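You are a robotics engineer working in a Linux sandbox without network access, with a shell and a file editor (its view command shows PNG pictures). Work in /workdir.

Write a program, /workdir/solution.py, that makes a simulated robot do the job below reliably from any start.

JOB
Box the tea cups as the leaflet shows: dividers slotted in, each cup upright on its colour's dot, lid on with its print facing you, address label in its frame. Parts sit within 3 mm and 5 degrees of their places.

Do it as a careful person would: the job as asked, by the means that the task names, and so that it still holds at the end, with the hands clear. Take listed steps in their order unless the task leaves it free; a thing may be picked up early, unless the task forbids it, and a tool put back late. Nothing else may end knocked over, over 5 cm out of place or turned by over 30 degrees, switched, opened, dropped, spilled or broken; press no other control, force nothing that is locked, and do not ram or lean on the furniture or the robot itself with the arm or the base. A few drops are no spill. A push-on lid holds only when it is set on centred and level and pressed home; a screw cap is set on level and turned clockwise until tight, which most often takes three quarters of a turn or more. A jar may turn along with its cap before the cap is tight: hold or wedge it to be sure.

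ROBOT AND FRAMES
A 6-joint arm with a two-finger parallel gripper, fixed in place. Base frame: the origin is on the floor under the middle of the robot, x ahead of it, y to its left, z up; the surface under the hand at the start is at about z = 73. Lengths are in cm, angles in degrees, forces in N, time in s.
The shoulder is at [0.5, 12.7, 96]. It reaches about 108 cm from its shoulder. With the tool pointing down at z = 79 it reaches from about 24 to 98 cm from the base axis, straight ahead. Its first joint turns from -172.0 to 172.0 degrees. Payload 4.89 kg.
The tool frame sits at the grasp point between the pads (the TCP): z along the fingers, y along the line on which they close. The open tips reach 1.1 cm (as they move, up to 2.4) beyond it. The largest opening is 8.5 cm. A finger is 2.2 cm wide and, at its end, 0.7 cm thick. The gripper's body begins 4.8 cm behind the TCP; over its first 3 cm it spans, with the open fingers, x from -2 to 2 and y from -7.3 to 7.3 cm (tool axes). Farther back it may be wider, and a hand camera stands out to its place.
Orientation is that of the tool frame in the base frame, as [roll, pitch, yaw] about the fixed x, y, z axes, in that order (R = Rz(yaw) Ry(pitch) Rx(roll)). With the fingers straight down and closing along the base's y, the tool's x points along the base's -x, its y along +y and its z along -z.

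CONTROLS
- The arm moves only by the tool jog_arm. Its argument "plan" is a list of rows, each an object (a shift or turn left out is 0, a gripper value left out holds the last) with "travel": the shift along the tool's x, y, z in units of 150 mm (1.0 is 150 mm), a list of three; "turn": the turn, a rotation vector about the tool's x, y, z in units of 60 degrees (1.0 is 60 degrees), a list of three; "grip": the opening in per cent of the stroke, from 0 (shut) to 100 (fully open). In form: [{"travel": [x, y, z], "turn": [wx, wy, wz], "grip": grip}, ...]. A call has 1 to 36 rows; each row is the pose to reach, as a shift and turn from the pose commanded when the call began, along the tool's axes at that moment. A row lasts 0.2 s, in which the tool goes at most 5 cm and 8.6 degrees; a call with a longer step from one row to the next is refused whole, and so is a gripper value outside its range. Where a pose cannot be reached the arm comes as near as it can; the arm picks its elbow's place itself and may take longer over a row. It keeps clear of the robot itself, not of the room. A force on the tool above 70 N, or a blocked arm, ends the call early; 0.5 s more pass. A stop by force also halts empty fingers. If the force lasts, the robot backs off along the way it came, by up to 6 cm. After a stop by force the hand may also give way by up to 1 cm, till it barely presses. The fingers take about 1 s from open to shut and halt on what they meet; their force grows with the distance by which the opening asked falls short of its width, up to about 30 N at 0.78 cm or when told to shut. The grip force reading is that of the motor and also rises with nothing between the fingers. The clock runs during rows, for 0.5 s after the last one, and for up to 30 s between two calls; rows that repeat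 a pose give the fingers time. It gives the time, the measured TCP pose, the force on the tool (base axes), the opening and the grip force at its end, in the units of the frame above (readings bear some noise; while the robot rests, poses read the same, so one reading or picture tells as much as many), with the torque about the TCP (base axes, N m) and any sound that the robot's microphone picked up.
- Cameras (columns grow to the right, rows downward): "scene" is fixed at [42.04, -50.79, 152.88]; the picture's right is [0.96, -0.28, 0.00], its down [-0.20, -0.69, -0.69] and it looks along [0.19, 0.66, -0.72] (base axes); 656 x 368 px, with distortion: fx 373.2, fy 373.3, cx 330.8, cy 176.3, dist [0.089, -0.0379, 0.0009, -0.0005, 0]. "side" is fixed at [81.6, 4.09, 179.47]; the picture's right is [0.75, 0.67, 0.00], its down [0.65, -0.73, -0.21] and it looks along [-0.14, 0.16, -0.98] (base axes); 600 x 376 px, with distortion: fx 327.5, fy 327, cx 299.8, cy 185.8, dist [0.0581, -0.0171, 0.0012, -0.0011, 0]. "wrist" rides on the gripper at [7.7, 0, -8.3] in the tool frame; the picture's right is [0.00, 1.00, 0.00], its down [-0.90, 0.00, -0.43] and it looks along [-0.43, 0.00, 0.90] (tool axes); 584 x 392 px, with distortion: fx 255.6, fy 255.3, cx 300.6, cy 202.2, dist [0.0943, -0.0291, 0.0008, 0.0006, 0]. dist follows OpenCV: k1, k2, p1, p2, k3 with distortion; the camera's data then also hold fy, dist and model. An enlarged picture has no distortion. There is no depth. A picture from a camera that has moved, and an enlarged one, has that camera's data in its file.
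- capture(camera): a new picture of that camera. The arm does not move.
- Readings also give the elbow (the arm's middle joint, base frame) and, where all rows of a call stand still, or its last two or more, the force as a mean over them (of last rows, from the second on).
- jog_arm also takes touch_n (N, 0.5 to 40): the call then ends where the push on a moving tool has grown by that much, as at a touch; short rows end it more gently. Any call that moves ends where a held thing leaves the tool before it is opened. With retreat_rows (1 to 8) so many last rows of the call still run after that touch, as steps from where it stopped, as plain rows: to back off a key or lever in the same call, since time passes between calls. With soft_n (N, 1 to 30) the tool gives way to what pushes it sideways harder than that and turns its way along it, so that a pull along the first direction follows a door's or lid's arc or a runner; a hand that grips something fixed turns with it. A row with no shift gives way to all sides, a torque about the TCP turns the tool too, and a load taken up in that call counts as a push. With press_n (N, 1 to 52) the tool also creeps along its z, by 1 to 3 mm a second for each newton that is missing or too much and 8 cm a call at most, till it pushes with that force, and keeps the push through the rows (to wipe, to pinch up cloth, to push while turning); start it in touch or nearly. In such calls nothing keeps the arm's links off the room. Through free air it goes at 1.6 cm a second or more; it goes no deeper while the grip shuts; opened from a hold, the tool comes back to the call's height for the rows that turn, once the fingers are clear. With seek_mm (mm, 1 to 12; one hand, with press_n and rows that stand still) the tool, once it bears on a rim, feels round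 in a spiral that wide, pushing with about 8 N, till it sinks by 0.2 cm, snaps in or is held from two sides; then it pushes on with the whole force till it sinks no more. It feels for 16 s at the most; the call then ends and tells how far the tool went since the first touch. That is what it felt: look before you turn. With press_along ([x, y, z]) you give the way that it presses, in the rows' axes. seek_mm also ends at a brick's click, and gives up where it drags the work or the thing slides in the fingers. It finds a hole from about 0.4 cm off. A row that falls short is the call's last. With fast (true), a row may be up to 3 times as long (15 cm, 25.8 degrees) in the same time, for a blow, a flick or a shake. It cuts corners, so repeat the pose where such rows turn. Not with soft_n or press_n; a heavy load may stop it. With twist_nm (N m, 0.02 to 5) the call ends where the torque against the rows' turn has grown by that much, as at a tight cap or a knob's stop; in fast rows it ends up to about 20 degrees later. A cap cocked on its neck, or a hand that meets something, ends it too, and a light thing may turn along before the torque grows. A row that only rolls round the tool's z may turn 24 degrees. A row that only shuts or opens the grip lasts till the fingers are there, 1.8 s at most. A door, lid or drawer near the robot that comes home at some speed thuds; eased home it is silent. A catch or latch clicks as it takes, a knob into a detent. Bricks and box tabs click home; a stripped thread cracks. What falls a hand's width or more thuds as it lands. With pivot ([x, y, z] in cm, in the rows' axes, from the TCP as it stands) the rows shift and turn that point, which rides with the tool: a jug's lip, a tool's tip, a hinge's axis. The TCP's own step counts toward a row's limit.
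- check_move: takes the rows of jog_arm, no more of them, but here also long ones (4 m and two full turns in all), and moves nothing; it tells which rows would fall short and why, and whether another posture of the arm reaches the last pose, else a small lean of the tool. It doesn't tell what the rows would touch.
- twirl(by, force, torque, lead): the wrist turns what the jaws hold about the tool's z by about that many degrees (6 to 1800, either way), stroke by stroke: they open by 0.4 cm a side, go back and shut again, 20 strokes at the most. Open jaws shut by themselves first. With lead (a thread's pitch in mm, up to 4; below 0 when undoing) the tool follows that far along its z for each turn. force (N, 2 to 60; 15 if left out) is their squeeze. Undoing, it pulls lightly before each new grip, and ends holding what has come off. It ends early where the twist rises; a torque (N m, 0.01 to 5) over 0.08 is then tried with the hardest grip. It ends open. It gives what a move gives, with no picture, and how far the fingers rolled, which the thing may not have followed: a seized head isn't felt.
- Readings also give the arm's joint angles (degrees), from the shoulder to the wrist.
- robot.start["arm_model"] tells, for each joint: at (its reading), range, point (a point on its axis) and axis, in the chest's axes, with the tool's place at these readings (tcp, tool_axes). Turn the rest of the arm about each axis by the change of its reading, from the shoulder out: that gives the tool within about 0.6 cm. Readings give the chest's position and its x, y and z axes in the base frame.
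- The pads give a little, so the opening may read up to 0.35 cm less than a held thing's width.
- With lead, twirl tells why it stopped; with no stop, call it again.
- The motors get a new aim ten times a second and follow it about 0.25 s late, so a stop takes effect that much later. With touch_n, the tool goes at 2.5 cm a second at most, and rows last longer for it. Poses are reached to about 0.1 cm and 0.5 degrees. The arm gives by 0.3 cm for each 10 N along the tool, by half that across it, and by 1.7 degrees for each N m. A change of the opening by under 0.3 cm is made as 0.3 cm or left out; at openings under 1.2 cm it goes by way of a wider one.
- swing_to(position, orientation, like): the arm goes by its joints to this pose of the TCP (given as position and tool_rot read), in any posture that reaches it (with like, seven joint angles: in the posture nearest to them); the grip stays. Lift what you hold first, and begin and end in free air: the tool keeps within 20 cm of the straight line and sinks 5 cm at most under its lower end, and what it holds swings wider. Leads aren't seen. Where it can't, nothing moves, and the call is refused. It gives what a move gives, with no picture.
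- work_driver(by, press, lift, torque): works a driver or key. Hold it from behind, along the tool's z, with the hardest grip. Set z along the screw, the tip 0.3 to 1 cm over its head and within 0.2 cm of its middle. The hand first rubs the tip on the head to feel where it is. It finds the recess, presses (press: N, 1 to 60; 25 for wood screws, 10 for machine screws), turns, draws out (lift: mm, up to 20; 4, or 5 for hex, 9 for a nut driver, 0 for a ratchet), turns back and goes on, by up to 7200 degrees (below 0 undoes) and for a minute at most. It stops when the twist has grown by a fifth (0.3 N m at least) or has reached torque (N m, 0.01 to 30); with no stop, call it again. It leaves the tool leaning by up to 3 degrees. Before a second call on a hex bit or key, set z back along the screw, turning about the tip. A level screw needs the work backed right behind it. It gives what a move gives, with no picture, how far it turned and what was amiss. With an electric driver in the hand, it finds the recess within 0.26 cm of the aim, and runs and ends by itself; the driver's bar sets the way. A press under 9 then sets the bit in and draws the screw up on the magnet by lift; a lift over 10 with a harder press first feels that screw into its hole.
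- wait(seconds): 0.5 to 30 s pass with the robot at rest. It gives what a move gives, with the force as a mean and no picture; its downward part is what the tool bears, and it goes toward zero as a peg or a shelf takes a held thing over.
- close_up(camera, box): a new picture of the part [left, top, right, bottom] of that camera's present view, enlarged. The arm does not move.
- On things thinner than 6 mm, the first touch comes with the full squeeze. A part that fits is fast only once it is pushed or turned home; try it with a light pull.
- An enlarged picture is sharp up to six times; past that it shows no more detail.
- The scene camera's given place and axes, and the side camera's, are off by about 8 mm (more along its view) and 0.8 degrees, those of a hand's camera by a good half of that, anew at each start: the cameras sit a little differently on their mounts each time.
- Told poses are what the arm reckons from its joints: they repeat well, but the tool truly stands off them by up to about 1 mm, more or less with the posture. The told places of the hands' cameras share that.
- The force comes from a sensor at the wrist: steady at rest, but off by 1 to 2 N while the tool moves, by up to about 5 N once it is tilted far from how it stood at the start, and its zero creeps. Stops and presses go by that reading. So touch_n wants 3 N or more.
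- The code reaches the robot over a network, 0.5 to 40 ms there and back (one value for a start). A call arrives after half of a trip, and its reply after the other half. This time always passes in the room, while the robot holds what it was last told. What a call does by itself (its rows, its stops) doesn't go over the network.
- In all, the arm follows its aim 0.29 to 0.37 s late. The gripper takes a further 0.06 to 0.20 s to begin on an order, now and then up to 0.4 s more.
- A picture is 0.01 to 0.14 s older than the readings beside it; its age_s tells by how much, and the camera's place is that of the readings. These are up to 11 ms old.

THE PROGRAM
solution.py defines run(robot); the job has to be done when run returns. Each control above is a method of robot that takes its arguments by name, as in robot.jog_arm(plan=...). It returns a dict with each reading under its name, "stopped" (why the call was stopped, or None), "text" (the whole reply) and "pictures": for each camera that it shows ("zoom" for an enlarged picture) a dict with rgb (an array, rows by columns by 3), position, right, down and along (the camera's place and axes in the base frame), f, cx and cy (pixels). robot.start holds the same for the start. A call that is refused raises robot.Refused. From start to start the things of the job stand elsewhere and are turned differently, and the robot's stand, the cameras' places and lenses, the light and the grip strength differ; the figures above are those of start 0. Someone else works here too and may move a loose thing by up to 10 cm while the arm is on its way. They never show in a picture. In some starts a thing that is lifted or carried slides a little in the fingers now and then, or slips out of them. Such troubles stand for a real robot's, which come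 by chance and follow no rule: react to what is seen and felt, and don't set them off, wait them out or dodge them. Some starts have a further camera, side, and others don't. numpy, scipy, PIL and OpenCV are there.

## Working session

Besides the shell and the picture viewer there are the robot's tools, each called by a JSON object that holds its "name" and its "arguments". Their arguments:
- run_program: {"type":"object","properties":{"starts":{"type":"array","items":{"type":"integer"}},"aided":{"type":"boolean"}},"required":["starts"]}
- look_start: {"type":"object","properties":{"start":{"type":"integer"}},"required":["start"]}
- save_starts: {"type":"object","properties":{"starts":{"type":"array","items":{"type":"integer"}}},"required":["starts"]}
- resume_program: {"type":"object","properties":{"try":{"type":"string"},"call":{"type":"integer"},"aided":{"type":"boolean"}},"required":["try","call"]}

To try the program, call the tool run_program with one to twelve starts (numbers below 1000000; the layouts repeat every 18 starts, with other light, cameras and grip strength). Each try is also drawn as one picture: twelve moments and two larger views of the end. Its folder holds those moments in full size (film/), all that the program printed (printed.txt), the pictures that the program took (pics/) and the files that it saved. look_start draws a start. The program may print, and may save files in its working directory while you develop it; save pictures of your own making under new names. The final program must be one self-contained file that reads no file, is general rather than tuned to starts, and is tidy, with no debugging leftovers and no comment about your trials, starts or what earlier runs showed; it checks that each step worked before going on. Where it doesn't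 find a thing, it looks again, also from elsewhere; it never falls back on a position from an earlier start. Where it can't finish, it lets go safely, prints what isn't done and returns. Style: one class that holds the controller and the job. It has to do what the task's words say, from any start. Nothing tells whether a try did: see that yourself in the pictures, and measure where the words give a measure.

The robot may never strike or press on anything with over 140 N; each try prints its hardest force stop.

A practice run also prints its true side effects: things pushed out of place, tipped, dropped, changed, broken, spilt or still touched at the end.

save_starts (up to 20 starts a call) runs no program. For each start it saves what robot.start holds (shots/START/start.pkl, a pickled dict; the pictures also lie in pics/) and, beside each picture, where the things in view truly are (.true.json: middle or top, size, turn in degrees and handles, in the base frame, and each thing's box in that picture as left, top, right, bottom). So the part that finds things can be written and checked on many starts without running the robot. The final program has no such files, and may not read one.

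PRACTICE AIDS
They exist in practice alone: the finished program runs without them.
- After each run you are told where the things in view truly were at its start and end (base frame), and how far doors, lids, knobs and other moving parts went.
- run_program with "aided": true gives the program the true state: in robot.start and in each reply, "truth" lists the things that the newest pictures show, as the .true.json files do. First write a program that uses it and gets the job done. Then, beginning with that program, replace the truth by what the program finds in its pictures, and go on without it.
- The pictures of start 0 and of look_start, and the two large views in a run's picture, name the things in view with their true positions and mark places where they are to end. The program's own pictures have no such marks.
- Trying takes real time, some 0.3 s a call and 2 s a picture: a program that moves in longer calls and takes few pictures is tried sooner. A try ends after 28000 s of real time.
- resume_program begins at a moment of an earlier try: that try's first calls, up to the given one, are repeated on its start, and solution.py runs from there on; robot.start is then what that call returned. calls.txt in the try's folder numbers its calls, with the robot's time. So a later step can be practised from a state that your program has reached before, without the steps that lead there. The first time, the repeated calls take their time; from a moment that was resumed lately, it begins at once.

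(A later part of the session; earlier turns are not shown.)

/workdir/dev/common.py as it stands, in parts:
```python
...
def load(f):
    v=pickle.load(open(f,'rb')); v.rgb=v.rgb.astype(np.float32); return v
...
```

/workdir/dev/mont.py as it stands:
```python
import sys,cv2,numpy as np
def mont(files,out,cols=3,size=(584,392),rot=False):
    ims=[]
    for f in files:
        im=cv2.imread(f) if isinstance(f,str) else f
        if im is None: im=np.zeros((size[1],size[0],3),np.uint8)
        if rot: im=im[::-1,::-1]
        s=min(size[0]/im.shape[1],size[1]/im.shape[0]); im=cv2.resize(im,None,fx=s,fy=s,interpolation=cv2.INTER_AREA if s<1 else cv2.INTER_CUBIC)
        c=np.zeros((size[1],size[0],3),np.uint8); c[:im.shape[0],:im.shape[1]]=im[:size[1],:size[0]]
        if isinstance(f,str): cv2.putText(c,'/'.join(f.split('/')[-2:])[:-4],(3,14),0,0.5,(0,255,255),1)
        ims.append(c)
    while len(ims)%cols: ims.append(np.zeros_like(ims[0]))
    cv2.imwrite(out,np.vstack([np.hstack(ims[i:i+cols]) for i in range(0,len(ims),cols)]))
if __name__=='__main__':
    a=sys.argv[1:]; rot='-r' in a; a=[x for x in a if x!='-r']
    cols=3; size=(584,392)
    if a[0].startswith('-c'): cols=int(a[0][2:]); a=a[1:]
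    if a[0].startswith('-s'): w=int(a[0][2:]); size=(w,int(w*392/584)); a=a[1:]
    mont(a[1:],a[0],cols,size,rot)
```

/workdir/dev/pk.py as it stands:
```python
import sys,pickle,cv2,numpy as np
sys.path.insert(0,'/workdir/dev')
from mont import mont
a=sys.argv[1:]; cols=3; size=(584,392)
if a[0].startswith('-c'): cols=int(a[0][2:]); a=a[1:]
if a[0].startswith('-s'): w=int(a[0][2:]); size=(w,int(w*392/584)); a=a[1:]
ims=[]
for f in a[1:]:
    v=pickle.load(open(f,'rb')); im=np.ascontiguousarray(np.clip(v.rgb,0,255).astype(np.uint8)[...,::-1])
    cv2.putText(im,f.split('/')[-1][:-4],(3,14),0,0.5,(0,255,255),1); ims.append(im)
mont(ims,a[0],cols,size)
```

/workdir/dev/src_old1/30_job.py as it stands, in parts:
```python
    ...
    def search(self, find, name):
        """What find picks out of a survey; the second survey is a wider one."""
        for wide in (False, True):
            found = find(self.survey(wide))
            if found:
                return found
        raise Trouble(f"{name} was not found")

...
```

```bash
cd /workdir && for r in 038_start43 038_start50 038_start44 038_start46; do echo == $r; awk '/^> stick_label/{f=1} f{print} /^> label_is_home/{if(f)exit}' runs/$r/log.txt | cut -c1-200; done
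```

```text
== 038_start43
> stick_label #304
> take_label #304
    #305 t 653.6 16  [80.06, -13.35, 83.09] [180.0, -19.8, 179.9] F [0.6, 1.0, 0.6] M [-0.13, 0.06, 0.07] o 8.53 0.0 
  look take_label #306
  = fit_level {place=[76.01, -13.22, 76.49] yaw=-0.06 share=1.00}
  = fit_label {place=[76.01, -13.22, 76.49] yaw=-0.06 share=1.00}
    #307 t 659.1 22  [70.24, -13.22, 80.95] [-134.8, 0.0, -90.2] F [-0.7, -1.2, 0.6] M [0.14, -0.03, 0.13] o 5.03 0.1 
    #308 t 660.9 6  [72.4, -13.18, 78.85] [-134.9, 0.0, -90.2] F [-0.9, -1.4, 0.6] M [0.14, -0.05, 0.15] o 5.03 0.1 
    #309 t 663.2 3  [72.55, -13.21, 79.17] [-134.1, -0.1, -90.0] F [0.57, -0.59, 3.54] M [-0.03, -0.43, -0.08] o 0.07 35.6 
    #310 t 665.2 7  [72.39, -13.22, 83.89] [-134.9, 0.0, -90.2] F [-0.7, -0.9, -0.2] M [0.11, -0.12, 0.09] o 0.03 34.5 
> lay_label 4 #310
    #311 t 669.7 19  [72.43, 13.78, 89.14] [-152.1, 0.0, 179.9] F [0.0, 0.8, 1.4] M [-0.02, 0.0, 0.03] o 0.03 34.3 
    #312 t 673.4 15  [72.5, 16.34, 84.78] [-151.9, 0.1, 180.0] F [0.1, -0.2, 4.9] M [-0.04, -0.08, 0.08] o 0.03 33.9 
  look lay_label #313
> label_miss view {place=[72.5, 13.53, 81.07] yaw=-90.04} [1] #313
  = fit_level {place=[72.69, 13.47, 81.07] yaw=-89.98 share=0.00}
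  = fit_level {place=[72.55, 12.72, 81.07] yaw=-89.99 share=1.00}
  = fit_label {place=[72.55, 12.72, 81.07] yaw=-89.99 share=1.00}
    #314 t 677.1 15  [72.43, 13.81, 88.48] [-152.1, 0.0, 179.9] F [-0.2, 1.1, 1.5] M [-0.04, -0.03, 0.01] o 0.03 34.7 
!! lay_label the label is not in the fingers
!! stick_label the label is not in the fingers
> stand_clear #314
    #315 t 678.1 2  [72.45, 13.81, 88.94] [-152.1, 0.0, 179.9] F [-0.1, 1.0, 1.0] M [-0.07, -0.01, 0.01] o 0.03 34.8 
> label_is_home #315
== 038_start50
> stick_label #446
> take_label #446
    #447 t 887.7 16  [88.96, -13.26, 83.19] [180.0, -15.0, 180.0] F [0.5, 0.2, -0.2] M [-0.08, 0.04, 0.01] o 8.5 0.1 
  look take_label #448
  = fit_level {place=[86.0, -13.2, 76.43] yaw=-0.04 share=1.00}
  = fit_label {place=[86.0, -13.2, 76.43] yaw=-0.04 share=1.00}
    #449 t 893.1 22  [80.2, -13.18, 80.84] [-134.9, -0.1, -90.1] F [1.5, -0.5, 1.4] M [0.12, 0.44, 0.11] o 4.99 0.1 
    #450 t 894.9 6  [82.31, -13.16, 78.74] [-134.9, 0.0, -90.1] F [0.7, 0.6, 1.2] M [-0.01, 0.34, -0.01] o 4.99 0.1 
    #451 t 897.0 3  [82.4, -13.15, 78.98] [-134.3, 0.0, -90.1] F [1.22, 0.27, 3.12] M [0.13, 0.08, -0.05] o 0.12 19.9 
    #452 t 899.0 7  [82.33, -13.19, 83.79] [-134.9, 0.0, -90.1] F [1.1, -0.2, -0.6] M [0.08, 0.19, 0.07] o 0.04 18.3 
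> lay_label 4 #452
    #453 t 903.4 19  [82.55, 13.77, 89.08] [-151.9, -0.1, 180.0] F [-0.4, -0.6, 0.2] M [0.07, -0.02, 0.04] o 0.04 18.7 
    #454 t 907.1 15  [82.55, 16.45, 84.63] [-151.8, -0.1, 179.9] F [-1.6, -1.1, 2.0] M [0.05, -0.04, 0.03] o 0.04 18.3 
  look lay_label #455
> label_miss view {place=[82.49, 13.54, 81.01] yaw=-90.00} [1] #455
  = fit_level {place=[82.43, 13.67, 81.01] yaw=-89.74 share=1.00}
  = fit_level {place=[82.47, 13.15, 81.01] yaw=-89.82 share=1.00}
  = fit_label {place=[82.47, 13.15, 81.01] yaw=-89.82 share=1.00}
< label_miss [[0.04, -0.52, 0.0] -0.08]
    #456 t 910.8 15  [82.51, 13.77, 88.44] [-152.0, -0.1, 179.9] F [-0.6, -1.0, -0.9] M [0.14, -0.03, 0.0] o 0.04 19.0 
    #457 t 914.4 15  [82.49, 16.77, 84.59] [-151.6, -0.1, -180.0] F [-0.7, -5.0, 1.5] M [0.0, -0.08, 0.06] o 0.04 18.6 
  look lay_label #458
> label_miss view {place=[82.49, 13.54, 81.01] yaw=-90.00} [1] #458
  = fit_level {place=[82.39, 13.73, 81.01] yaw=-89.84 share=1.00}
  = fit_level {place=[82.42, 13.2, 81.01] yaw=-89.89 share=1.00}
  = fit_label {place=[82.42, 13.2, 81.01] yaw=-89.89 share=1.00}
< label_miss [[0.03, -0.53, 0.0] -0.06]
    #459 t 918.1 15  [82.51, 14.29, 88.45] [-152.4, 0.1, -180.0] F [-1.3, -0.4, -1.9] M [0.0, -0.12, 0.11] o 0.04 18.4 
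    #460 t 921.7 15  [82.43, 17.32, 84.59] [-152.1, 0.1, -180.0] F [-0.8, -4.0, -0.2] M [-0.06, -0.05, 0.04] o 0.12 19.4 
  look lay_label #461
> label_miss view {place=[82.49, 13.54, 81.01] yaw=-90.00} [1] #461
  = fit_level {place=[82.52, 13.62, 81.01] yaw=-89.70 share=0.98}
  = fit_level {place=[82.5, 13.32, 81.01] yaw=-90.06 share=1.00}
  = fit_label {place=[82.5, 13.32, 81.01] yaw=-90.06 share=1.00}
< label_miss [[-0.02, -0.3, 0.0] -0.36]
    #462 t 925.4 15  [82.43, 14.74, 88.49] [-152.3, 0.0, -180.0] F [-0.1, -0.8, -0.6] M [0.03, 0.04, 0.0] o 0.04 18.4 
    #463 t 929.0 15  [82.41, 17.62, 84.73] [-151.9, 0.0, -179.5] F [-2.2, -0.9, 4.4] M [0.01, -0.01, 0.04] o 0.04 18.9 
  look lay_label #464
> label_miss view {place=[82.49, 13.54, 81.01] yaw=-90.00} [1] #464
  = fit_level {place=[82.36, 13.73, 81.01] yaw=-89.91 share=1.00}
  = fit_level {place=[82.52, 13.96, 81.01] yaw=-89.26 share=1.00}
  = fit_label {place=[82.52, 13.96, 81.01] yaw=-89.26 share=1.00}
< label_miss [[0.16, 0.23, 0.0] 0.65]
    #465 t 932.7 15  [82.44, 15.0, 88.39] [-152.1, 0.0, -179.5] F [-1.6, -0.3, -2.0] M [-0.13, -0.15, 0.09] o 0.04 18.4 
    #466 t 936.3 15  [82.31, 17.48, 84.73] [-152.0, 0.0, 180.0] F [-1.2, -1.3, 3.4] M [0.1, -0.04, 0.07] o 0.04 18.5 
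  look lay_label #467
> label_miss view {place=[82.49, 13.54, 81.01] yaw=-90.00} [1] #467
  = fit_level {place=[82.38, 13.72, 81.01] yaw=-89.89 share=1.00}
  = fit_level {place=[82.3, 13.86, 81.01] yaw=-89.82 share=1.00}
  = fit_label {place=[82.3, 13.86, 81.01] yaw=-89.82 share=1.00}
< label_miss [[-0.07, 0.14, 0.0] 0.07]
    #468 t 940.0 15  [82.32, 14.81, 88.36] [-152.2, 0.0, 180.0] F [-0.7, -0.1, -1.3] M [0.01, -0.01, 0.02] o 0.04 18.7 
    #469 t 943.6 15  [82.35, 17.35, 84.78] [-152.0, 0.1, -180.0] F [-0.9, 0.2, 4.6] M [0.03, 0.0, 0.01] o 0.04 18.3 
  look lay_label #470
> label_miss view {place=[82.49, 13.54, 81.01] yaw=-90.00} [1] #470
  = fit_level {place=[82.38, 13.75, 81.01] yaw=-90.02 share=1.00}
  = fit_level {place=[82.31, 13.92, 81.01] yaw=-89.95 share=1.00}
  = fit_label {place=[82.31, 13.92, 81.01] yaw=-89.95 share=1.00}
< label_miss [[-0.07, 0.18, 0.0] 0.07]
    #471 t 947.3 15  [82.35, 14.66, 88.32] [-152.1, 0.0, 179.5] F [-1.8, 0.0, -0.9] M [-0.08, -0.18, 0.11] o 0.04 18.9 
    #472 t 950.9 15  [82.42, 17.18, 84.76] [-152.0, 0.2, 179.6] F [-3.0, 1.0, 5.9] M [0.01, -0.16, 0.11] o 0.04 18.4 
  look lay_label #473
> label_miss view {place=[82.49, 13.54, 81.01] yaw=-90.00} [1] #473
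  = fit_level {place=[82.46, 13.7, 81.01] yaw=-90.00 share=0.98}
  = fit_level {place=[82.47, 13.48, 81.01] yaw=-90.13 share=1.00}
  = fit_label {place=[82.47, 13.48, 81.01] yaw=-90.13 share=1.00}
< label_miss [[0.01, -0.21, 0.0] -0.12]
    #474 t 954.6 15  [82.43, 14.56, 88.33] [-152.1, 0.0, 179.5] F [-1.6, -0.8, -0.4] M [0.04, -0.15, 0.08] o 0.04 18.5 
    #475 t 958.2 15  [82.45, 17.4, 84.73] [-152.1, 0.1, -179.9] F [-2.0, 1.0, 4.9] M [0.05, -0.04, 0.08] o 0.08 19.2 
  look lay_label #476
> label_miss view {place=[82.49, 13.54, 81.01] yaw=-90.00} [1] #476
  = fit_level {place=[82.5, 13.73, 81.01] yaw=-89.95 share=0.98}
  = fit_level {place=[82.54, 13.51, 81.01] yaw=-89.75 share=1.00}
  = fit_label {place=[82.54, 13.51, 81.01] yaw=-89.75 share=1.00}
< label_miss [[0.03, -0.21, 0.0] 0.20]
    #477 t 961.9 15  [82.43, 14.68, 88.31] [-152.1, 0.0, -180.0] F [-1.1, -0.2, -1.1] M [-0.08, -0.1, 0.06] o 0.04 18.5 
    #478 t 965.5 15  [82.45, 17.58, 84.64] [-152.1, 0.0, 179.5] F [-1.6, 1.2, 4.9] M [0.09, 0.01, -0.01] o 0.04 19.2 
> lower [82.42, 17.82, 82.36] 4 0.10 #478
    #479 t 966.9 23 {'touch_n': 4} [82.45, 17.51, 84.58] [-152.0, 0.1, 179.5] F [-0.8, -0.8, 2.5] M [0.06, -0.13, 0.1] o 0.08 18.6 stopped in row 4: the force on the tool changed by as much as was ask
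< lower 2.22
    #480 t 969.1 6  [82.44, 16.78, 84.79] [-152.0, 0.1, 179.5] F [-1.18, -0.57, -0.78] M [-0.05, -0.1, 0.07] o 1.4 0.0 
    #481 t 973.7 20  [82.43, 18.1, 87.29] [-152.0, 0.1, 179.5] F [-0.9, -1.3, -0.7] M [0.06, -0.06, 0.03] o 1.4 0.0 
    #482 t 975.2 4  [82.44, 18.11, 90.34] [-152.0, 0.1, 179.5] F [-1.5, -0.9, -1.5] M [-0.01, -0.14, 0.07] o 1.4 0.0 
    #483 t 977.6 9  [85.97, 13.4, 86.53] [179.9, -20.2, 180.0] F [0.6, -0.8, 0.6] M [0.02, 0.02, -0.04] o 8.5 0.0 
  look label_on_lid #484
> label_miss view {place=[88.04, 10.39, 81.01] yaw=220.00 score=0.51} [-1 0 1] #484
  = fit_level {place=[82.47, 13.75, 81.01] yaw=-90.05 share=0.67}
  = fit_level {place=[88.88, 10.27, 81.01] yaw=220.74 share=0.00}
  = fit_label None
    #485 t 980.3 3  [85.97, 13.4, 86.53] [179.9, -20.1, 180.0] F [0.81, -0.82, 0.54] M [0.06, 0.04, -0.06] o 0.0 20.6 
> lay_label 7 #485
    #486 t 983.2 11  [82.5, 13.78, 89.09] [-151.8, -0.3, 180.0] F [-0.4, -1.3, -0.7] M [0.09, -0.02, 0.01] o 0.0 20.8 
    #487 t 986.8 15  [82.47, 16.36, 84.5] [-151.9, -0.3, -179.9] F [-1.0, -1.2, -0.1] M [0.1, -0.08, 0.06] o 0.0 21.2 
  look lay_label #488
> label_miss view {place=[82.49, 13.54, 81.01] yaw=-90.00} [1] #488
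  = fit_level {place=[82.45, 13.76, 81.01] yaw=-90.00 share=1.00}
  = fit_level {place=[81.94, 13.23, 81.01] yaw=-90.07 share=1.00}
  = fit_label None
    #489 t 990.5 15  [82.48, 13.74, 88.45] [-151.9, -0.3, 180.0] F [-1.3, -0.9, -0.6] M [0.04, -0.1, 0.05] o 0.0 20.8 
!! lay_label the label is not in the fingers
!! stick_label the label is not in the fingers
> stand_clear #489
    #490 t 991.5 2  [82.5, 13.77, 88.86] [-151.9, -0.3, 180.0] F [-0.5, -0.4, -0.6] M [-0.03, -0.02, 0.01] o 0.0 21.0 
> label_is_home #490
== 038_start44
> stick_label #330
> take_label #330
    #331 t 697.7 15  [92.06, -27.97, 83.98] [-180.0, -0.2, -180.0] F [-1.4, -1.1, 0.9] M [0.16, -0.17, 0.02] o 8.51 0.1 
  look take_label #332
  = fit_level {place=[91.05, -28.04, 76.46] yaw=0.01 share=1.00}
  = fit_label {place=[91.05, -28.04, 76.46] yaw=0.01 share=1.00}
    #333 t 703.0 21  [85.33, -28.03, 80.97] [-135.0, 0.0, -90.0] F [-0.6, -0.5, -0.4] M [0.03, -0.1, 0.02] o 5.0 0.1 
    #334 t 704.8 6  [87.44, -28.01, 78.89] [-135.0, 0.0, -90.0] F [-0.7, -0.4, 0.3] M [0.03, -0.03, 0.0] o 5.0 0.0 
    #335 t 706.7 3  [87.44, -28.06, 78.86] [-135.1, 0.0, -90.1] F [-1.29, -0.68, -0.29] M [0.07, -0.08, 0.05] o 0.04 36.2 
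    #336 t 708.6 6  [87.48, -28.06, 83.83] [-135.1, 0.0, -90.1] F [-0.1, 0.1, -1.3] M [-0.02, -0.16, -0.08] o 0.04 36.3 
> lay_label 4 #336
    #337 t 713.1 19  [87.5, -1.04, 89.08] [-152.1, -0.2, 180.0] F [-0.7, -1.3, 0.5] M [0.21, -0.09, 0.06] o 0.04 36.1 
    #338 t 716.8 15  [87.53, 1.55, 84.6] [-152.1, -0.2, 180.0] F [-0.7, -1.4, 0.6] M [0.26, -0.08, 0.06] o 0.04 36.7 
  look lay_label #339
> label_miss view {place=[87.48, -1.31, 81.04] yaw=-89.86} [1] #339
  = fit_level {place=[87.54, -1.31, 81.04] yaw=-89.87 share=1.00}
  = fit_level {place=[87.51, -1.16, 81.04] yaw=-90.34 share=1.00}
  = fit_label {place=[87.51, -1.16, 81.04] yaw=-90.34 share=1.00}
< label_miss [[-0.03, 0.15, 0.0] -0.47]
    #340 t 720.5 15  [87.47, -1.03, 88.48] [-151.8, 0.2, 180.0] F [-0.7, -1.1, -0.4] M [0.12, -0.06, 0.03] o 0.04 35.7 
    #341 t 724.2 15  [87.48, 1.4, 84.58] [-151.9, 0.2, -179.5] F [-1.0, -0.2, 0.9] M [0.19, -0.08, 0.08] o 0.04 36.0 
  look lay_label #342
> label_miss view {place=[87.48, -1.31, 81.04] yaw=-89.86} [1] #342
  = fit_level {place=[87.52, -1.18, 81.04] yaw=-89.86 share=1.00}
  = fit_level {place=[87.41, -1.26, 81.04] yaw=-89.37 share=1.00}
  = fit_label {place=[87.41, -1.26, 81.04] yaw=-89.37 share=1.00}
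< label_miss [[-0.1, -0.09, 0.0] 0.49]
    #343 t 727.9 15  [87.52, -1.18, 88.46] [-151.8, 0.2, -179.5] F [-0.3, -0.5, -0.1] M [0.08, 0.01, 0.0] o 0.04 35.8 
    #344 t 731.6 15  [87.61, 1.53, 84.57] [-152.0, -0.1, -179.9] F [-1.2, -0.7, 0.0] M [0.14, -0.09, 0.06] o 0.04 36.0 
  look lay_label #345
> label_miss view {place=[87.48, -1.31, 81.04] yaw=-89.86} [1] #345
  = fit_level {place=[87.57, -1.13, 81.04] yaw=-89.81 share=0.98}
  = fit_level {place=[87.51, -1.17, 81.04] yaw=-89.65 share=1.00}
  = fit_label {place=[87.51, -1.17, 81.04] yaw=-89.65 share=1.00}
< label_miss [[-0.06, -0.04, 0.0] 0.16]
> lower [87.59, 1.79, 82.37] 4 0.10 #345
    #346 t 734.4 23 {'touch_n': 4} [87.63, 1.57, 83.95] [-152.0, -0.1, -179.9] F [-0.4, -1.6, 1.1] M [0.19, -0.04, 0.02] o 0.04 36.3 stopped in row 11: the force on the tool changed by as much as was 
< lower 1.58
    #347 t 736.5 6  [87.59, 0.99, 84.26] [-152.0, -0.1, -179.9] F [-0.95, -0.96, -0.12] M [0.12, -0.08, 0.05] o 1.4 0.0 
    #348 t 741.1 20  [87.65, 2.28, 86.74] [-152.0, -0.1, -179.9] F [-0.7, -1.3, -0.3] M [0.15, -0.07, 0.06] o 1.4 0.1 
    #349 t 742.6 4  [87.62, 2.27, 89.78] [-152.0, -0.1, -179.9] F [-0.7, -1.3, -0.1] M [0.17, -0.06, 0.04] o 1.4 0.0 
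    #350 t 744.9 8  [90.42, -1.34, 87.18] [179.9, -9.8, 179.9] F [-0.7, -0.5, 0.8] M [0.05, -0.09, 0.02] o 8.51 0.1 
  look label_on_lid #351
> label_miss view {place=[87.63, -1.16, 81.04] yaw=268.00 score=1.11} [-1 0 1] #351
  = fit_level {place=[87.57, -1.21, 81.04] yaw=-89.89 share=1.00}
  = fit_level {place=[87.59, -1.25, 81.04] yaw=270.19 share=1.00}
  = fit_label {place=[87.59, -1.25, 81.04] yaw=270.19 share=1.00}
< label_miss [[0.01, -0.04, 0.0] 0.09]
> label_is_home #351
== 038_start46
> stick_label #365
> take_label #365
    #366 t 765.7 15  [88.14, -17.82, 83.36] [-179.8, -15.1, -179.9] F [1.2, -1.4, 0.5] M [0.15, 0.11, -0.06] o 8.51 0.1 
  look take_label #367
  = fit_level {place=[86.07, -18.13, 76.47] yaw=0.15 share=1.00}
  = fit_label {place=[86.07, -18.13, 76.47] yaw=0.15 share=1.00}
    #368 t 771.1 22  [80.4, -18.14, 81.0] [-135.2, 0.0, -89.8] F [-2.1, 0.8, -0.2] M [-0.06, -0.29, -0.13] o 5.02 0.1 
    #369 t 772.9 6  [82.49, -18.09, 78.82] [-135.2, 0.0, -89.8] F [-2.2, 0.1, -0.2] M [-0.01, -0.3, -0.05] o 5.02 0.0 
    #370 t 775.1 3  [82.48, -18.09, 78.84] [-135.2, 0.0, -89.8] F [-1.99, 0.09, -0.11] M [0.04, -0.4, -0.05] o 0.04 30.3 
    #371 t 777.1 7  [82.54, -18.17, 83.82] [-135.2, 0.0, -89.8] F [-2.0, 0.3, -1.0] M [-0.02, -0.36, -0.09] o 0.04 30.4 
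> lay_label 4 #371
    #372 t 781.5 19  [82.48, 8.89, 89.06] [-152.0, 0.0, -179.9] F [0.1, -0.9, 0.1] M [0.1, -0.02, 0.01] o 0.04 30.3 
    #373 t 785.1 15  [82.53, 11.5, 84.57] [-152.0, 0.0, -179.9] F [-0.2, -0.5, 0.6] M [0.12, -0.04, 0.02] o 0.04 30.5 
  look lay_label #374
> label_miss view {place=[82.54, 8.64, 81.05] yaw=-89.88} [1] #374
  = fit_level {place=[82.46, 8.6, 81.05] yaw=-89.86 share=1.00}
  = fit_level {place=[82.5, 8.75, 81.05] yaw=-90.29 share=1.00}
  = fit_label {place=[82.5, 8.75, 81.05] yaw=-90.29 share=1.00}
< label_miss [[0.04, 0.15, 0.0] -0.43]
    #375 t 788.8 15  [82.51, 8.93, 88.48] [-152.0, 0.0, -179.9] F [-0.2, -0.9, 0.0] M [0.09, -0.06, 0.01] o 0.04 30.3 
    #376 t 792.4 15  [82.5, 11.35, 84.58] [-152.0, 0.0, -179.4] F [0.6, -0.3, 0.7] M [0.07, -0.02, 0.02] o 0.04 29.7 
  look lay_label #377
> label_miss view {place=[82.54, 8.64, 81.05] yaw=-89.88} [1] #377
  = fit_level {place=[82.45, 8.55, 81.05] yaw=-89.90 share=1.00}
  = fit_level {place=[82.42, 8.57, 81.05] yaw=-89.36 share=1.00}
  = fit_label {place=[82.42, 8.57, 81.05] yaw=-89.36 share=1.00}
< label_miss [[-0.03, 0.01, 0.0] 0.54]
> lower [82.48, 11.66, 82.38] 4 0.10 #377
    #378 t 794.9 23 {'touch_n': 4} [82.45, 11.44, 84.03] [-152.0, 0.0, -179.4] F [0.1, -1.0, 0.9] M [0.14, -0.07, 0.0] o 0.04 30.3 stopped in row 10: the force on the tool changed by as much as was as
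< lower 1.65
    #379 t 797.0 6  [82.48, 10.83, 84.31] [-152.0, 0.0, -179.4] F [-0.16, -0.49, -0.18] M [0.02, -0.07, 0.01] o 1.41 0.1 
    #380 t 801.6 20  [82.42, 12.12, 86.75] [-152.0, 0.0, -179.4] F [-0.1, -1.0, 0.0] M [0.11, -0.06, 0.0] o 1.41 0.1 
    #381 t 803.0 4  [82.37, 12.15, 89.78] [-152.0, 0.0, -179.4] F [-0.6, -1.0, -0.3] M [0.08, -0.13, 0.03] o 1.41 0.0 
    #382 t 805.4 9  [86.52, 8.66, 86.59] [-179.7, -20.1, -179.8] F [1.3, -1.1, 0.1] M [0.11, 0.19, -0.05] o 8.51 0.1 
  look label_on_lid #383
> label_miss view {place=[79.39, 5.64, 81.05] yaw=0.00 score=1.03} [-1 0 1] #383
  = fit_level {place=[82.43, 8.69, 81.05] yaw=-89.83 share=0.94}
  = fit_level {place=[79.41, 5.89, 81.05] yaw=6.01 share=0.18}
  = fit_label None
    #384 t 808.3 3  [86.52, 8.66, 86.6] [-179.7, -20.1, -180.0] F [1.08, -0.84, 0.08] M [0.08, 0.1, -0.04] o 0.04 30.3 
> lay_label 7 #384
    #385 t 811.1 11  [82.59, 8.97, 89.17] [-152.0, 0.0, -179.8] F [0.2, -0.9, 0.2] M [0.11, -0.01, 0.0] o 0.04 30.2 
    #386 t 814.7 15  [82.58, 11.49, 84.57] [-152.0, 0.0, -179.8] F [-0.1, -0.7, 0.2] M [0.07, -0.05, 0.02] o 0.04 30.5 
  look lay_label #387
> label_miss view {place=[82.54, 8.64, 81.05] yaw=-89.88} [1] #387
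  = fit_level {place=[82.45, 8.66, 81.05] yaw=-89.91 share=0.98}
  = fit_level {place=[82.98, 8.61, 81.05] yaw=-87.01 share=0.94}
  = fit_label {place=[82.98, 8.61, 81.05] yaw=-87.01 share=0.94}
< label_miss [[0.52, -0.04, 0.0] 2.90]
    #388 t 818.4 15  [82.57, 8.88, 88.45] [-152.0, 0.0, -179.8] F [0.3, -0.4, -0.3] M [0.01, -0.01, -0.02] o 0.04 30.3 
    #389 t 822.0 15  [82.24, 11.54, 84.54] [-152.0, 0.0, 177.0] F [0.1, -0.9, 0.3] M [0.11, -0.04, 0.02] o 0.04 30.3 
  look lay_label #390
> label_miss view {place=[82.54, 8.64, 81.05] yaw=-89.88} [1] #390
  = fit_level {place=[82.43, 8.65, 81.05] yaw=-89.93 share=1.00}
  = fit_level {place=[82.48, 8.59, 81.05] yaw=-90.32 share=0.94}
  = fit_label {place=[82.48, 8.59, 81.05] yaw=-90.32 share=0.94}
< label_miss [[0.05, -0.06, 0.0] -0.39]
> lower [82.23, 11.83, 82.37] 7 0.10 #390
    #391 t 824.5 23 {'touch_n': 7} [82.26, 11.58, 84.1] [-152.0, 0.0, 177.0] F [0.5, -1.6, 1.0] M [0.14, -0.02, 0.0] o 0.04 30.6 stopped in row 10: the force on the tool changed by as much as was aske
< lower 1.73
    #392 t 826.5 6  [82.23, 11.06, 84.43] [-151.9, -0.1, 177.2] F [0.07, -0.82, -0.05] M [0.08, -0.02, -0.02] o 1.41 0.0 
    #393 t 831.1 20  [82.23, 12.35, 86.9] [-151.9, -0.1, 177.2] F [0.2, -1.3, 0.0] M [0.13, 0.0, -0.03] o 1.41 0.1 
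    #394 t 832.5 4  [82.22, 12.36, 89.93] [-151.9, -0.1, 177.2] F [0.0, -1.0, -0.1] M [0.1, -0.05, -0.01] o 1.41 0.0 
    #395 t 835.0 9  [86.5, 8.69, 86.57] [179.8, -19.9, -179.9] F [1.4, -1.0, -0.2] M [0.12, 0.18, -0.04] o 8.51 0.1 
  look label_on_lid #396
> label_miss view {place=[82.24, 8.94, 81.05] yaw=268.00 score=1.19} [-1 0 1] #396
  = fit_level {place=[82.5, 8.76, 81.05] yaw=-90.27 share=1.00}
  = fit_level {place=[82.24, 8.83, 81.05] yaw=267.66 share=0.93}
  = fit_label {place=[82.24, 8.83, 81.05] yaw=267.66 share=0.93}
< label_miss [[-0.26, 0.07, 0.0] -2.07]
> label_is_home #396
```

```bash
cd /workdir && python3 dev/pk.py -c3 -s584 v/m.png runs/038_start43/v306_take_label.pkl runs/038_start43/v313_lay_label.pkl runs/038_start43/v317_label_on_lid.pkl runs/038_start44/v*_take_label.pkl $(ls runs/038_start44/v*_lay_label.pkl | head -1) $(ls runs/038_start44/v*_label_on_lid.pkl | head -1)
```

```text
(no output)
```

View /workdir/v/m.png

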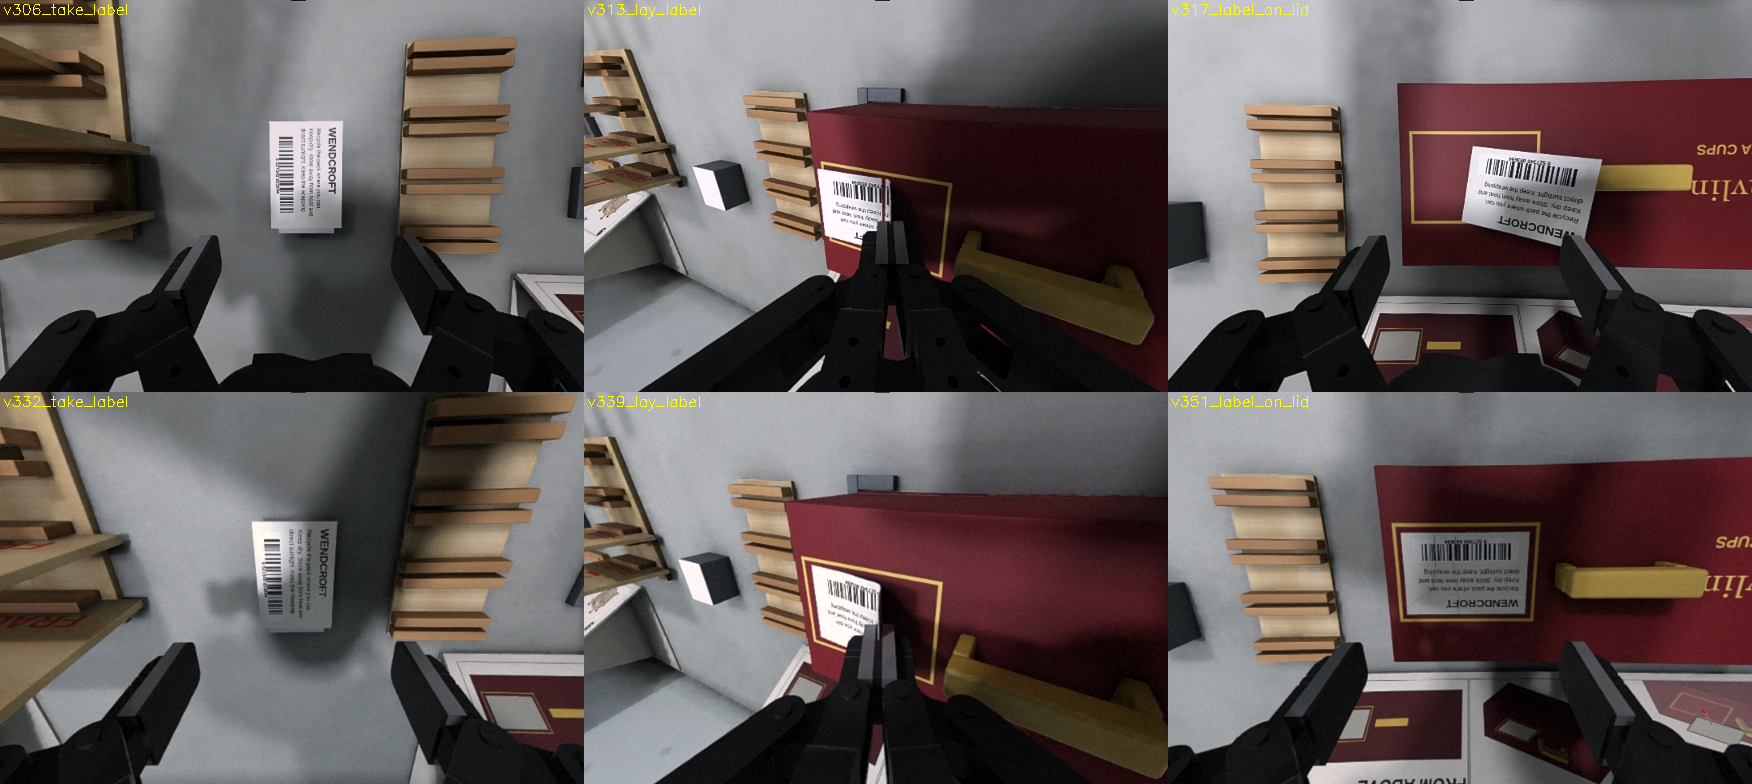

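```bash
cd /workdir && cat > dev/ls.py <<'EOF'
import re,glob,sys
for p in sys.argv[1:]:
  for f in sorted(glob.glob('/workdir/runs/%s*/log.txt'%p)):
    out=[];on=False
    for l in open(f):
        if l.startswith('> stick_label'): on=True; out.append('||')
        if not on: continue
        if l.startswith('> lay_label'): out.append('LAY'+l.split()[2])
        if l.startswith('< label_miss'): out.append(re.sub(r'[\[\] ]+',' ',l[13:].strip()).replace(', 0.0 ',' ').replace(',','').strip()+';')
        if l.startswith('  look label_on_lid'): out.append('on:')
        if l.startswith('< lower') and not any('home' in o for o in out[-1:]): out.append('low'+l.split()[2])
        if l.startswith('> label_is_home'): out.append('home')
        if l.startswith('< label_is_home'): out.append(l.split()[2])
    s=' '.join(out); s=re.sub(r'(home.*?)((low\S+ ){6})',r'\1',s)
    print(f.split('/')[3],s[:330])
EOF
python3 dev/ls.py 033 037 038
```

```text
033_start18 || LAY4 -0.19 -0.02 0.15; 0.06 -0.03 -0.56; low0.73 on: 0.02 -0.03 -0.28; home on: 0.0 -0.03 -0.36; on: 0.01 -0.03 -0.33; True
033_start19 || LAY4 -0.01 0.11 0.23; low0.74 on: -0.0 0.07 0.30; home on: -0.01 0.07 0.31; on: 0.0 0.07 0.18; True
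033_start20 
033_start21 || LAY4 -0.15 0.09 0.14; -0.01 -0.05 0.18; low0.65 on: -0.0 -0.03 0.13; home on: -0.0 -0.03 0.20; on: -0.01 -0.03 0.24; True
033_start22 || LAY4 -0.11 0.06 -0.27; 0.11 -0.08 -1.00; -0.14 -0.02 1.37; 0.05 0.05 0.41; low0.82 on: 0.04 0.05 0.23; home on: 0.06 0.05 0.26; on: 0.04 0.04 0.18; True
033_start23 
033_start24 || LAY4 -0.51 -0.54 -0.04; -0.5 -0.55 -0.13; -0.51 -0.56 -0.10; -0.51 -0.57 -0.03; -0.51 -0.59 -0.01; -0.51 -0.58 -0.19; -0.51 -0.55 -0.18; -0.51 -0.57 -0.04; low-0.02 on: LAY7 -0.51 -0.55 -0.06; -0.51 -0.55 0.07; -0.5 -0.56 -0.09; -0.51 -0.58 -0.02; -0.5 -0.57 -0.22; -0.5 -0.57 -0.18; -0.51 -0.55 -0.07; -0.52 -0.56 -0.11; low0.
033_start25 || LAY4 -0.06 0.46 -0.32; 0.08 -0.06 -0.39; low0.19 on: 0.01 -0.07 0.29; home on: 0.0 -0.06 0.25; on: 0.01 -0.06 0.34; True
033_start26 || LAY4 0.05 0.08 -0.77; low0.64 on: LAY7 -0.13 0.1 -0.11; 0.02 -0.13 -0.19; -0.04 -0.06 0.10; low0.62 on: -0.04 -0.04 -0.54; home on: -0.03 -0.03 -0.61; on: -0.04 -0.04 -0.58; True
033_start27 || LAY4 -0.08 0.13 -0.03; 0.02 -0.1 -0.02; low0.75 on: 0.02 -0.13 -0.07; home on: 0.02 -0.13 -0.14; on: 0.02 -0.13 -0.13; True
033_start28 || LAY4 -0.49 -0.51 -0.14; -0.49 -0.51 -0.01; -0.49 -0.52 -0.02; -0.49 -0.53 -0.12; -0.49 -0.54 -0.08; -0.5 -0.53 -0.10; -0.49 -0.53 -0.28; -0.5 -0.51 -0.12; low-0.03 on: LAY7 -0.49 -0.51 -0.11; -0.49 -0.52 -0.03; -0.49 -0.52 -0.06; -0.49 -0.52 -0.09; -0.49 -0.53 -0.00; -0.49 -0.53 -0.19; -0.49 -0.53 -0.17; -0.5 -0.52 -0.08; low
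033_start29 || LAY4 -0.12 0.14 0.04; -0.01 -0.1 0.01; low0.71 on: -0.0 -0.19 0.05; home on: 0.0 -0.13 -0.07; on: -0.01 -0.18 -0.10; True
037_start30 || LAY4 -0.16 0.17 -0.29; 0.03 -0.07 -0.18; low1.58 on: 0.08 -0.04 -0.09; home on: 0.08 -0.04 -0.10; on: 0.08 -0.04 -0.11; True
037_start31 || LAY4 -0.03 0.06 -1.04; low1.60 on: -0.1 0.08 -0.17; home on: -0.1 0.09 -0.19; on: -0.1 0.08 -0.21; True
037_start32 || LAY4 -0.04 0.25 0.20; -0.08 -0.16 0.00; -0.03 -0.04 -0.19; low1.51 on: 0.01 -0.01 -0.15; home on: 0.01 -0.01 -0.20; on: 0.01 -0.01 -0.15; True
037_start33 || LAY4 -0.13 -0.57 0.10; 0.05 -0.17 0.18; -0.04 0.06 -0.58; low2.23 on: -0.04 0.1 -0.48; home on: -0.04 0.09 -0.58; on: -0.04 0.1 -0.60; True
037_start34 
037_start35 || LAY4 -0.12 -0.63 -0.15; -0.04 -0.12 0.31; -0.0 0.09 0.00; low2.30 on: -0.0 0.1 0.11; home on: -0.0 0.11 0.09; on: -0.01 0.1 0.07; True
037_start36 
037_start37 || LAY4 -0.11 0.1 0.01; 0.09 -0.03 -1.20; low1.64 on: -0.03 -0.16 -0.98; home on: -0.03 -0.16 -1.06; on: -0.03 -0.17 -0.95; True
037_start38 || LAY4 -0.09 0.33 -0.02; 0.08 -0.18 -1.26; -0.09 0.01 1.01; low1.40 on: -0.11 -0.01 1.05; home on: -0.11 -0.02 1.02; on: -0.1 -0.02 1.04; True
037_start39 || LAY4 0.08 0.02 -0.45; low1.65 on: 0.0 0.03 0.11; home on: 0.01 0.03 0.10; on: 0.01 0.03 0.10; True
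037_start40 || LAY4 -0.18 -0.21 0.09; 0.07 -0.05 -0.59; low1.90 on: -0.0 -0.07 -0.02; home on: -0.01 -0.07 0.00; on: -0.01 -0.08 0.11; True
037_start41 || LAY4 0.2 0.11 -0.72; -0.07 -0.04 1.21; low1.57 on: -0.05 -0.08 1.21; home on: -0.05 -0.08 1.23; on: -0.05 -0.09 1.32; True
038_start42 || LAY4 -0.06 0.19 -0.10; -0.02 -0.12 0.06; low1.47 on: 0.01 -0.1 0.21; home on: 0.01 -0.09 0.23; on: 0.01 -0.1 0.23; True
038_start43 || LAY4 home on: False || home on: False || home on: False || home on: False || home on: False
038_start44 || LAY4 -0.03 0.15 -0.47; -0.1 -0.09 0.49; -0.06 -0.04 0.16; low1.58 on: 0.01 -0.04 0.09; home on: 0.02 -0.04 0.14; on: 0.01 -0.05 0.15; True
038_start45 || LAY4 -0.0 0.14 -1.39; -0.01 0.02 0.01; low1.52 on: -0.09 -0.05 1.33; home on: -0.09 -0.05 1.38; on: -0.09 -0.04 1.29; True
038_start46 || LAY4 0.04 0.15 -0.43; -0.03 0.01 0.54; low1.65 on: LAY7 0.52 -0.04 2.90; 0.05 -0.06 -0.39; low1.73 on: -0.26 0.07 -2.07; home on: -0.25 0.08 -2.09; on: -0.24 0.07 -1.96; True
038_start47 || LAY4 0.04 0.05 -1.71; -0.1 -0.05 1.04; low1.65 on: -0.08 -0.02 1.28; home on: -0.08 -0.02 1.26; on: -0.08 -0.02 1.23; True
038_start48 || LAY4 -0.22 0.28 0.58; -0.02 -0.09 -0.59; low1.34 on: -0.04 -0.12 -0.33; home on: -0.04 -0.12 -0.39; on: -0.04 -0.12 -0.31; True
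038_start49 || LAY4 -0.05 0.26 0.54; 0.03 -0.12 0.06; -0.03 -0.02 -0.42; low1.57 on: 0.02 -0.03 -0.62; home on: 0.02 -0.03 -0.62; on: 0.02 -0.03 -0.66; True
038_start50 || LAY4 0.04 -0.52 -0.08; 0.03 -0.53 -0.06; -0.02 -0.3 -0.36; 0.16 0.23 0.65; -0.07 0.14 0.07; -0.07 0.18 0.07; 0.01 -0.21 -0.12; 0.03 -0.21 0.20; low2.22 on: LAY7 home on: False || home on: False || home on: False || home on: False || home on: False
038_start51 || LAY4 0.12 -0.08 -1.07; -0.01 -0.09 0.02; low1.63 on: -0.06 -0.04 1.00; home on: -0.06 -0.04 0.91; on: -0.06 -0.04 0.94; True
038_start52 || LAY4 0.08 0.23 -0.82; -0.08 -0.08 0.73; low1.45 on: -0.04 -0.09 0.68; home on: -0.04 -0.09 0.65; on: -0.04 -0.09 0.65; True
038_start53 || home on: False || home on: False || LAY4 -0.19 0.08 0.18; 0.04 -0.02 -0.56; low1.58 on: 0.0 -0.08 0.10; home on: -0.01 -0.08 0.13; on: -0.01 -0.08 0.14; True
```

```bash
cd /workdir && python3 - <<'EOF'
import re,glob,collections
for f in sorted(glob.glob('runs/03[78]*/log.txt')):
    e=collections.Counter(); h=collections.Counter(); mode=None
    for l in open(f):
        if l.startswith('> push_down'): mode=e
        elif l.startswith('> lay_label'): mode=h
        elif l.startswith(('< push_down','> lower')) : mode=None if mode is h or l.startswith('<') else mode
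        elif l.startswith('> ') and not l.startswith('> label_miss'): mode=None
        m=re.search(r' o (\S+) (\S+)',l)
        if m and mode is not None and l.startswith('    #'): mode[m[1]]+=1
    print(f[5:16],dict(e),dict(h))
EOF
python3 - <<'EOF'
import json,glob
f=sorted(glob.glob('/workdir/shots/0/pics/*scene*.true.json'))[0]
d=json.load(open(f))
for t in (d if isinstance(d,list) else d.get('things',d)):
    s=json.dumps(t)
    if any(w in s for w in ('label','block','pad','stand')): print(s[:400])
EOF
cat runs/020_start10/printed.txt runs/021_start10/printed.txt | cut -c1-200
```

```text
037_start30 {'0.0': 36} {'0.03': 4}
037_start31 {'0.0': 36} {'0.05': 2}
037_start32 {'0.0': 36} {'0.03': 6}
037_start33 {'0.0': 36} {'0.04': 6}
037_start34 {'0.0': 20} {}
037_start35 {'0.0': 36} {'0.03': 6}
037_start36 {'0.0': 10} {}
037_start37 {'0.0': 36} {'0.04': 4}
037_start38 {'0.0': 36} {'0.05': 6}
037_start39 {'0.0': 36} {'0.04': 2}
037_start40 {'0.0': 36} {'0.04': 4}
037_start41 {'0.0': 38} {'0.04': 4}
038_start42 {'0.0': 40} {'0.04': 4}
038_start43 {'0.0': 24} {'0.03': 3}
038_start44 {'0.0': 36} {'0.04': 6}
038_start45 {'0.0': 38} {'0.04': 4}
038_start46 {'0.0': 36} {'0.04': 8}
038_start47 {'0.0': 38} {'0.03': 4}
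038_start48 {'0.0': 36} {'0.03': 4}
038_start49 {'0.0': 36} {'0.04': 6}
038_start50 {'0.0': 24} {'0.04': 16, '0.12': 1, '0.08': 1, '0.0': 3}
038_start51 {'0.0': 36} {'0.03': 4}
038_start52 {'0.0': 36} {'0.03': 4}
038_start53 {'0.0': 36} {'0.03': 4}
drag 1 t 822.0 [83.18, 8.64, 83.53] [180.0, 0.0, -135.1] F [-0.2, 1.1, 1.8] M [-0.09, -0.06, -0.01] o 0.0 16.8 None 
(array([ 0.067, -0.007,  0.   ]), np.float64(0.25247279785230603), np.float64(0.5))
drag 2 t 833.0 [82.23, 8.61, 83.53] [-179.8, 0.0, -135.0] F [1.4, -0.2, 2.3] M [-0.05, -0.03, -0.01] o 0.0 17.1 None 
(array([ 0.062, -0.071,  0.   ]), np.float64(0.09064968948041496), np.float64(0.5))
drag 4 t 843.9 [83.12, 8.69, 83.5] [179.8, 0.0, -134.9] F [-3.1, 0.9, 5.2] M [-0.04, -0.03, 0.01] o 0.0 17.0 None 
(array([ 0.076, -0.003,  0.   ]), np.float64(0.15570172619504774), np.float64(0.5))
(array([ 0.061, -0.075,  0.   ]), np.float64(0.004719462094499249), np.float64(0.5))
drag 2 t 873.4 [82.14, 8.62, 83.52] [179.9, 0.0, -134.8] F [1.3, 0.3, 2.2] M [0.02, -0.03, -0.01] o 0.0 17.0 None 
(array([0.071, 0.004, 0.   ]), np.float64(0.011146558864311373), np.float64(0.5))
drag 8 t 884.3 [82.4, 8.62, 83.52] [-179.7, 0.5, -135.0] F [3.7, -0.7, 7.6] M [-0.12, -0.04, 0.01] o 0.0 17.2 None 
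(array([ 0.062, -0.069,  0.   ]), np.float64(0.041156284748012695), np.float64(0.5))
True
```

```bash
cd /workdir && python3 dev/pk.py -c3 -s584 v/m.png runs/038_start46/v377_lay_label.pkl runs/038_start46/v383_label_on_lid.pkl runs/038_start46/v390_lay_label.pkl runs/038_start50/v476_lay_label.pkl runs/038_start50/v484_label_on_lid.pkl runs/038_start46/v396_label_on_lid.pkl
```

```text
(no output)
```

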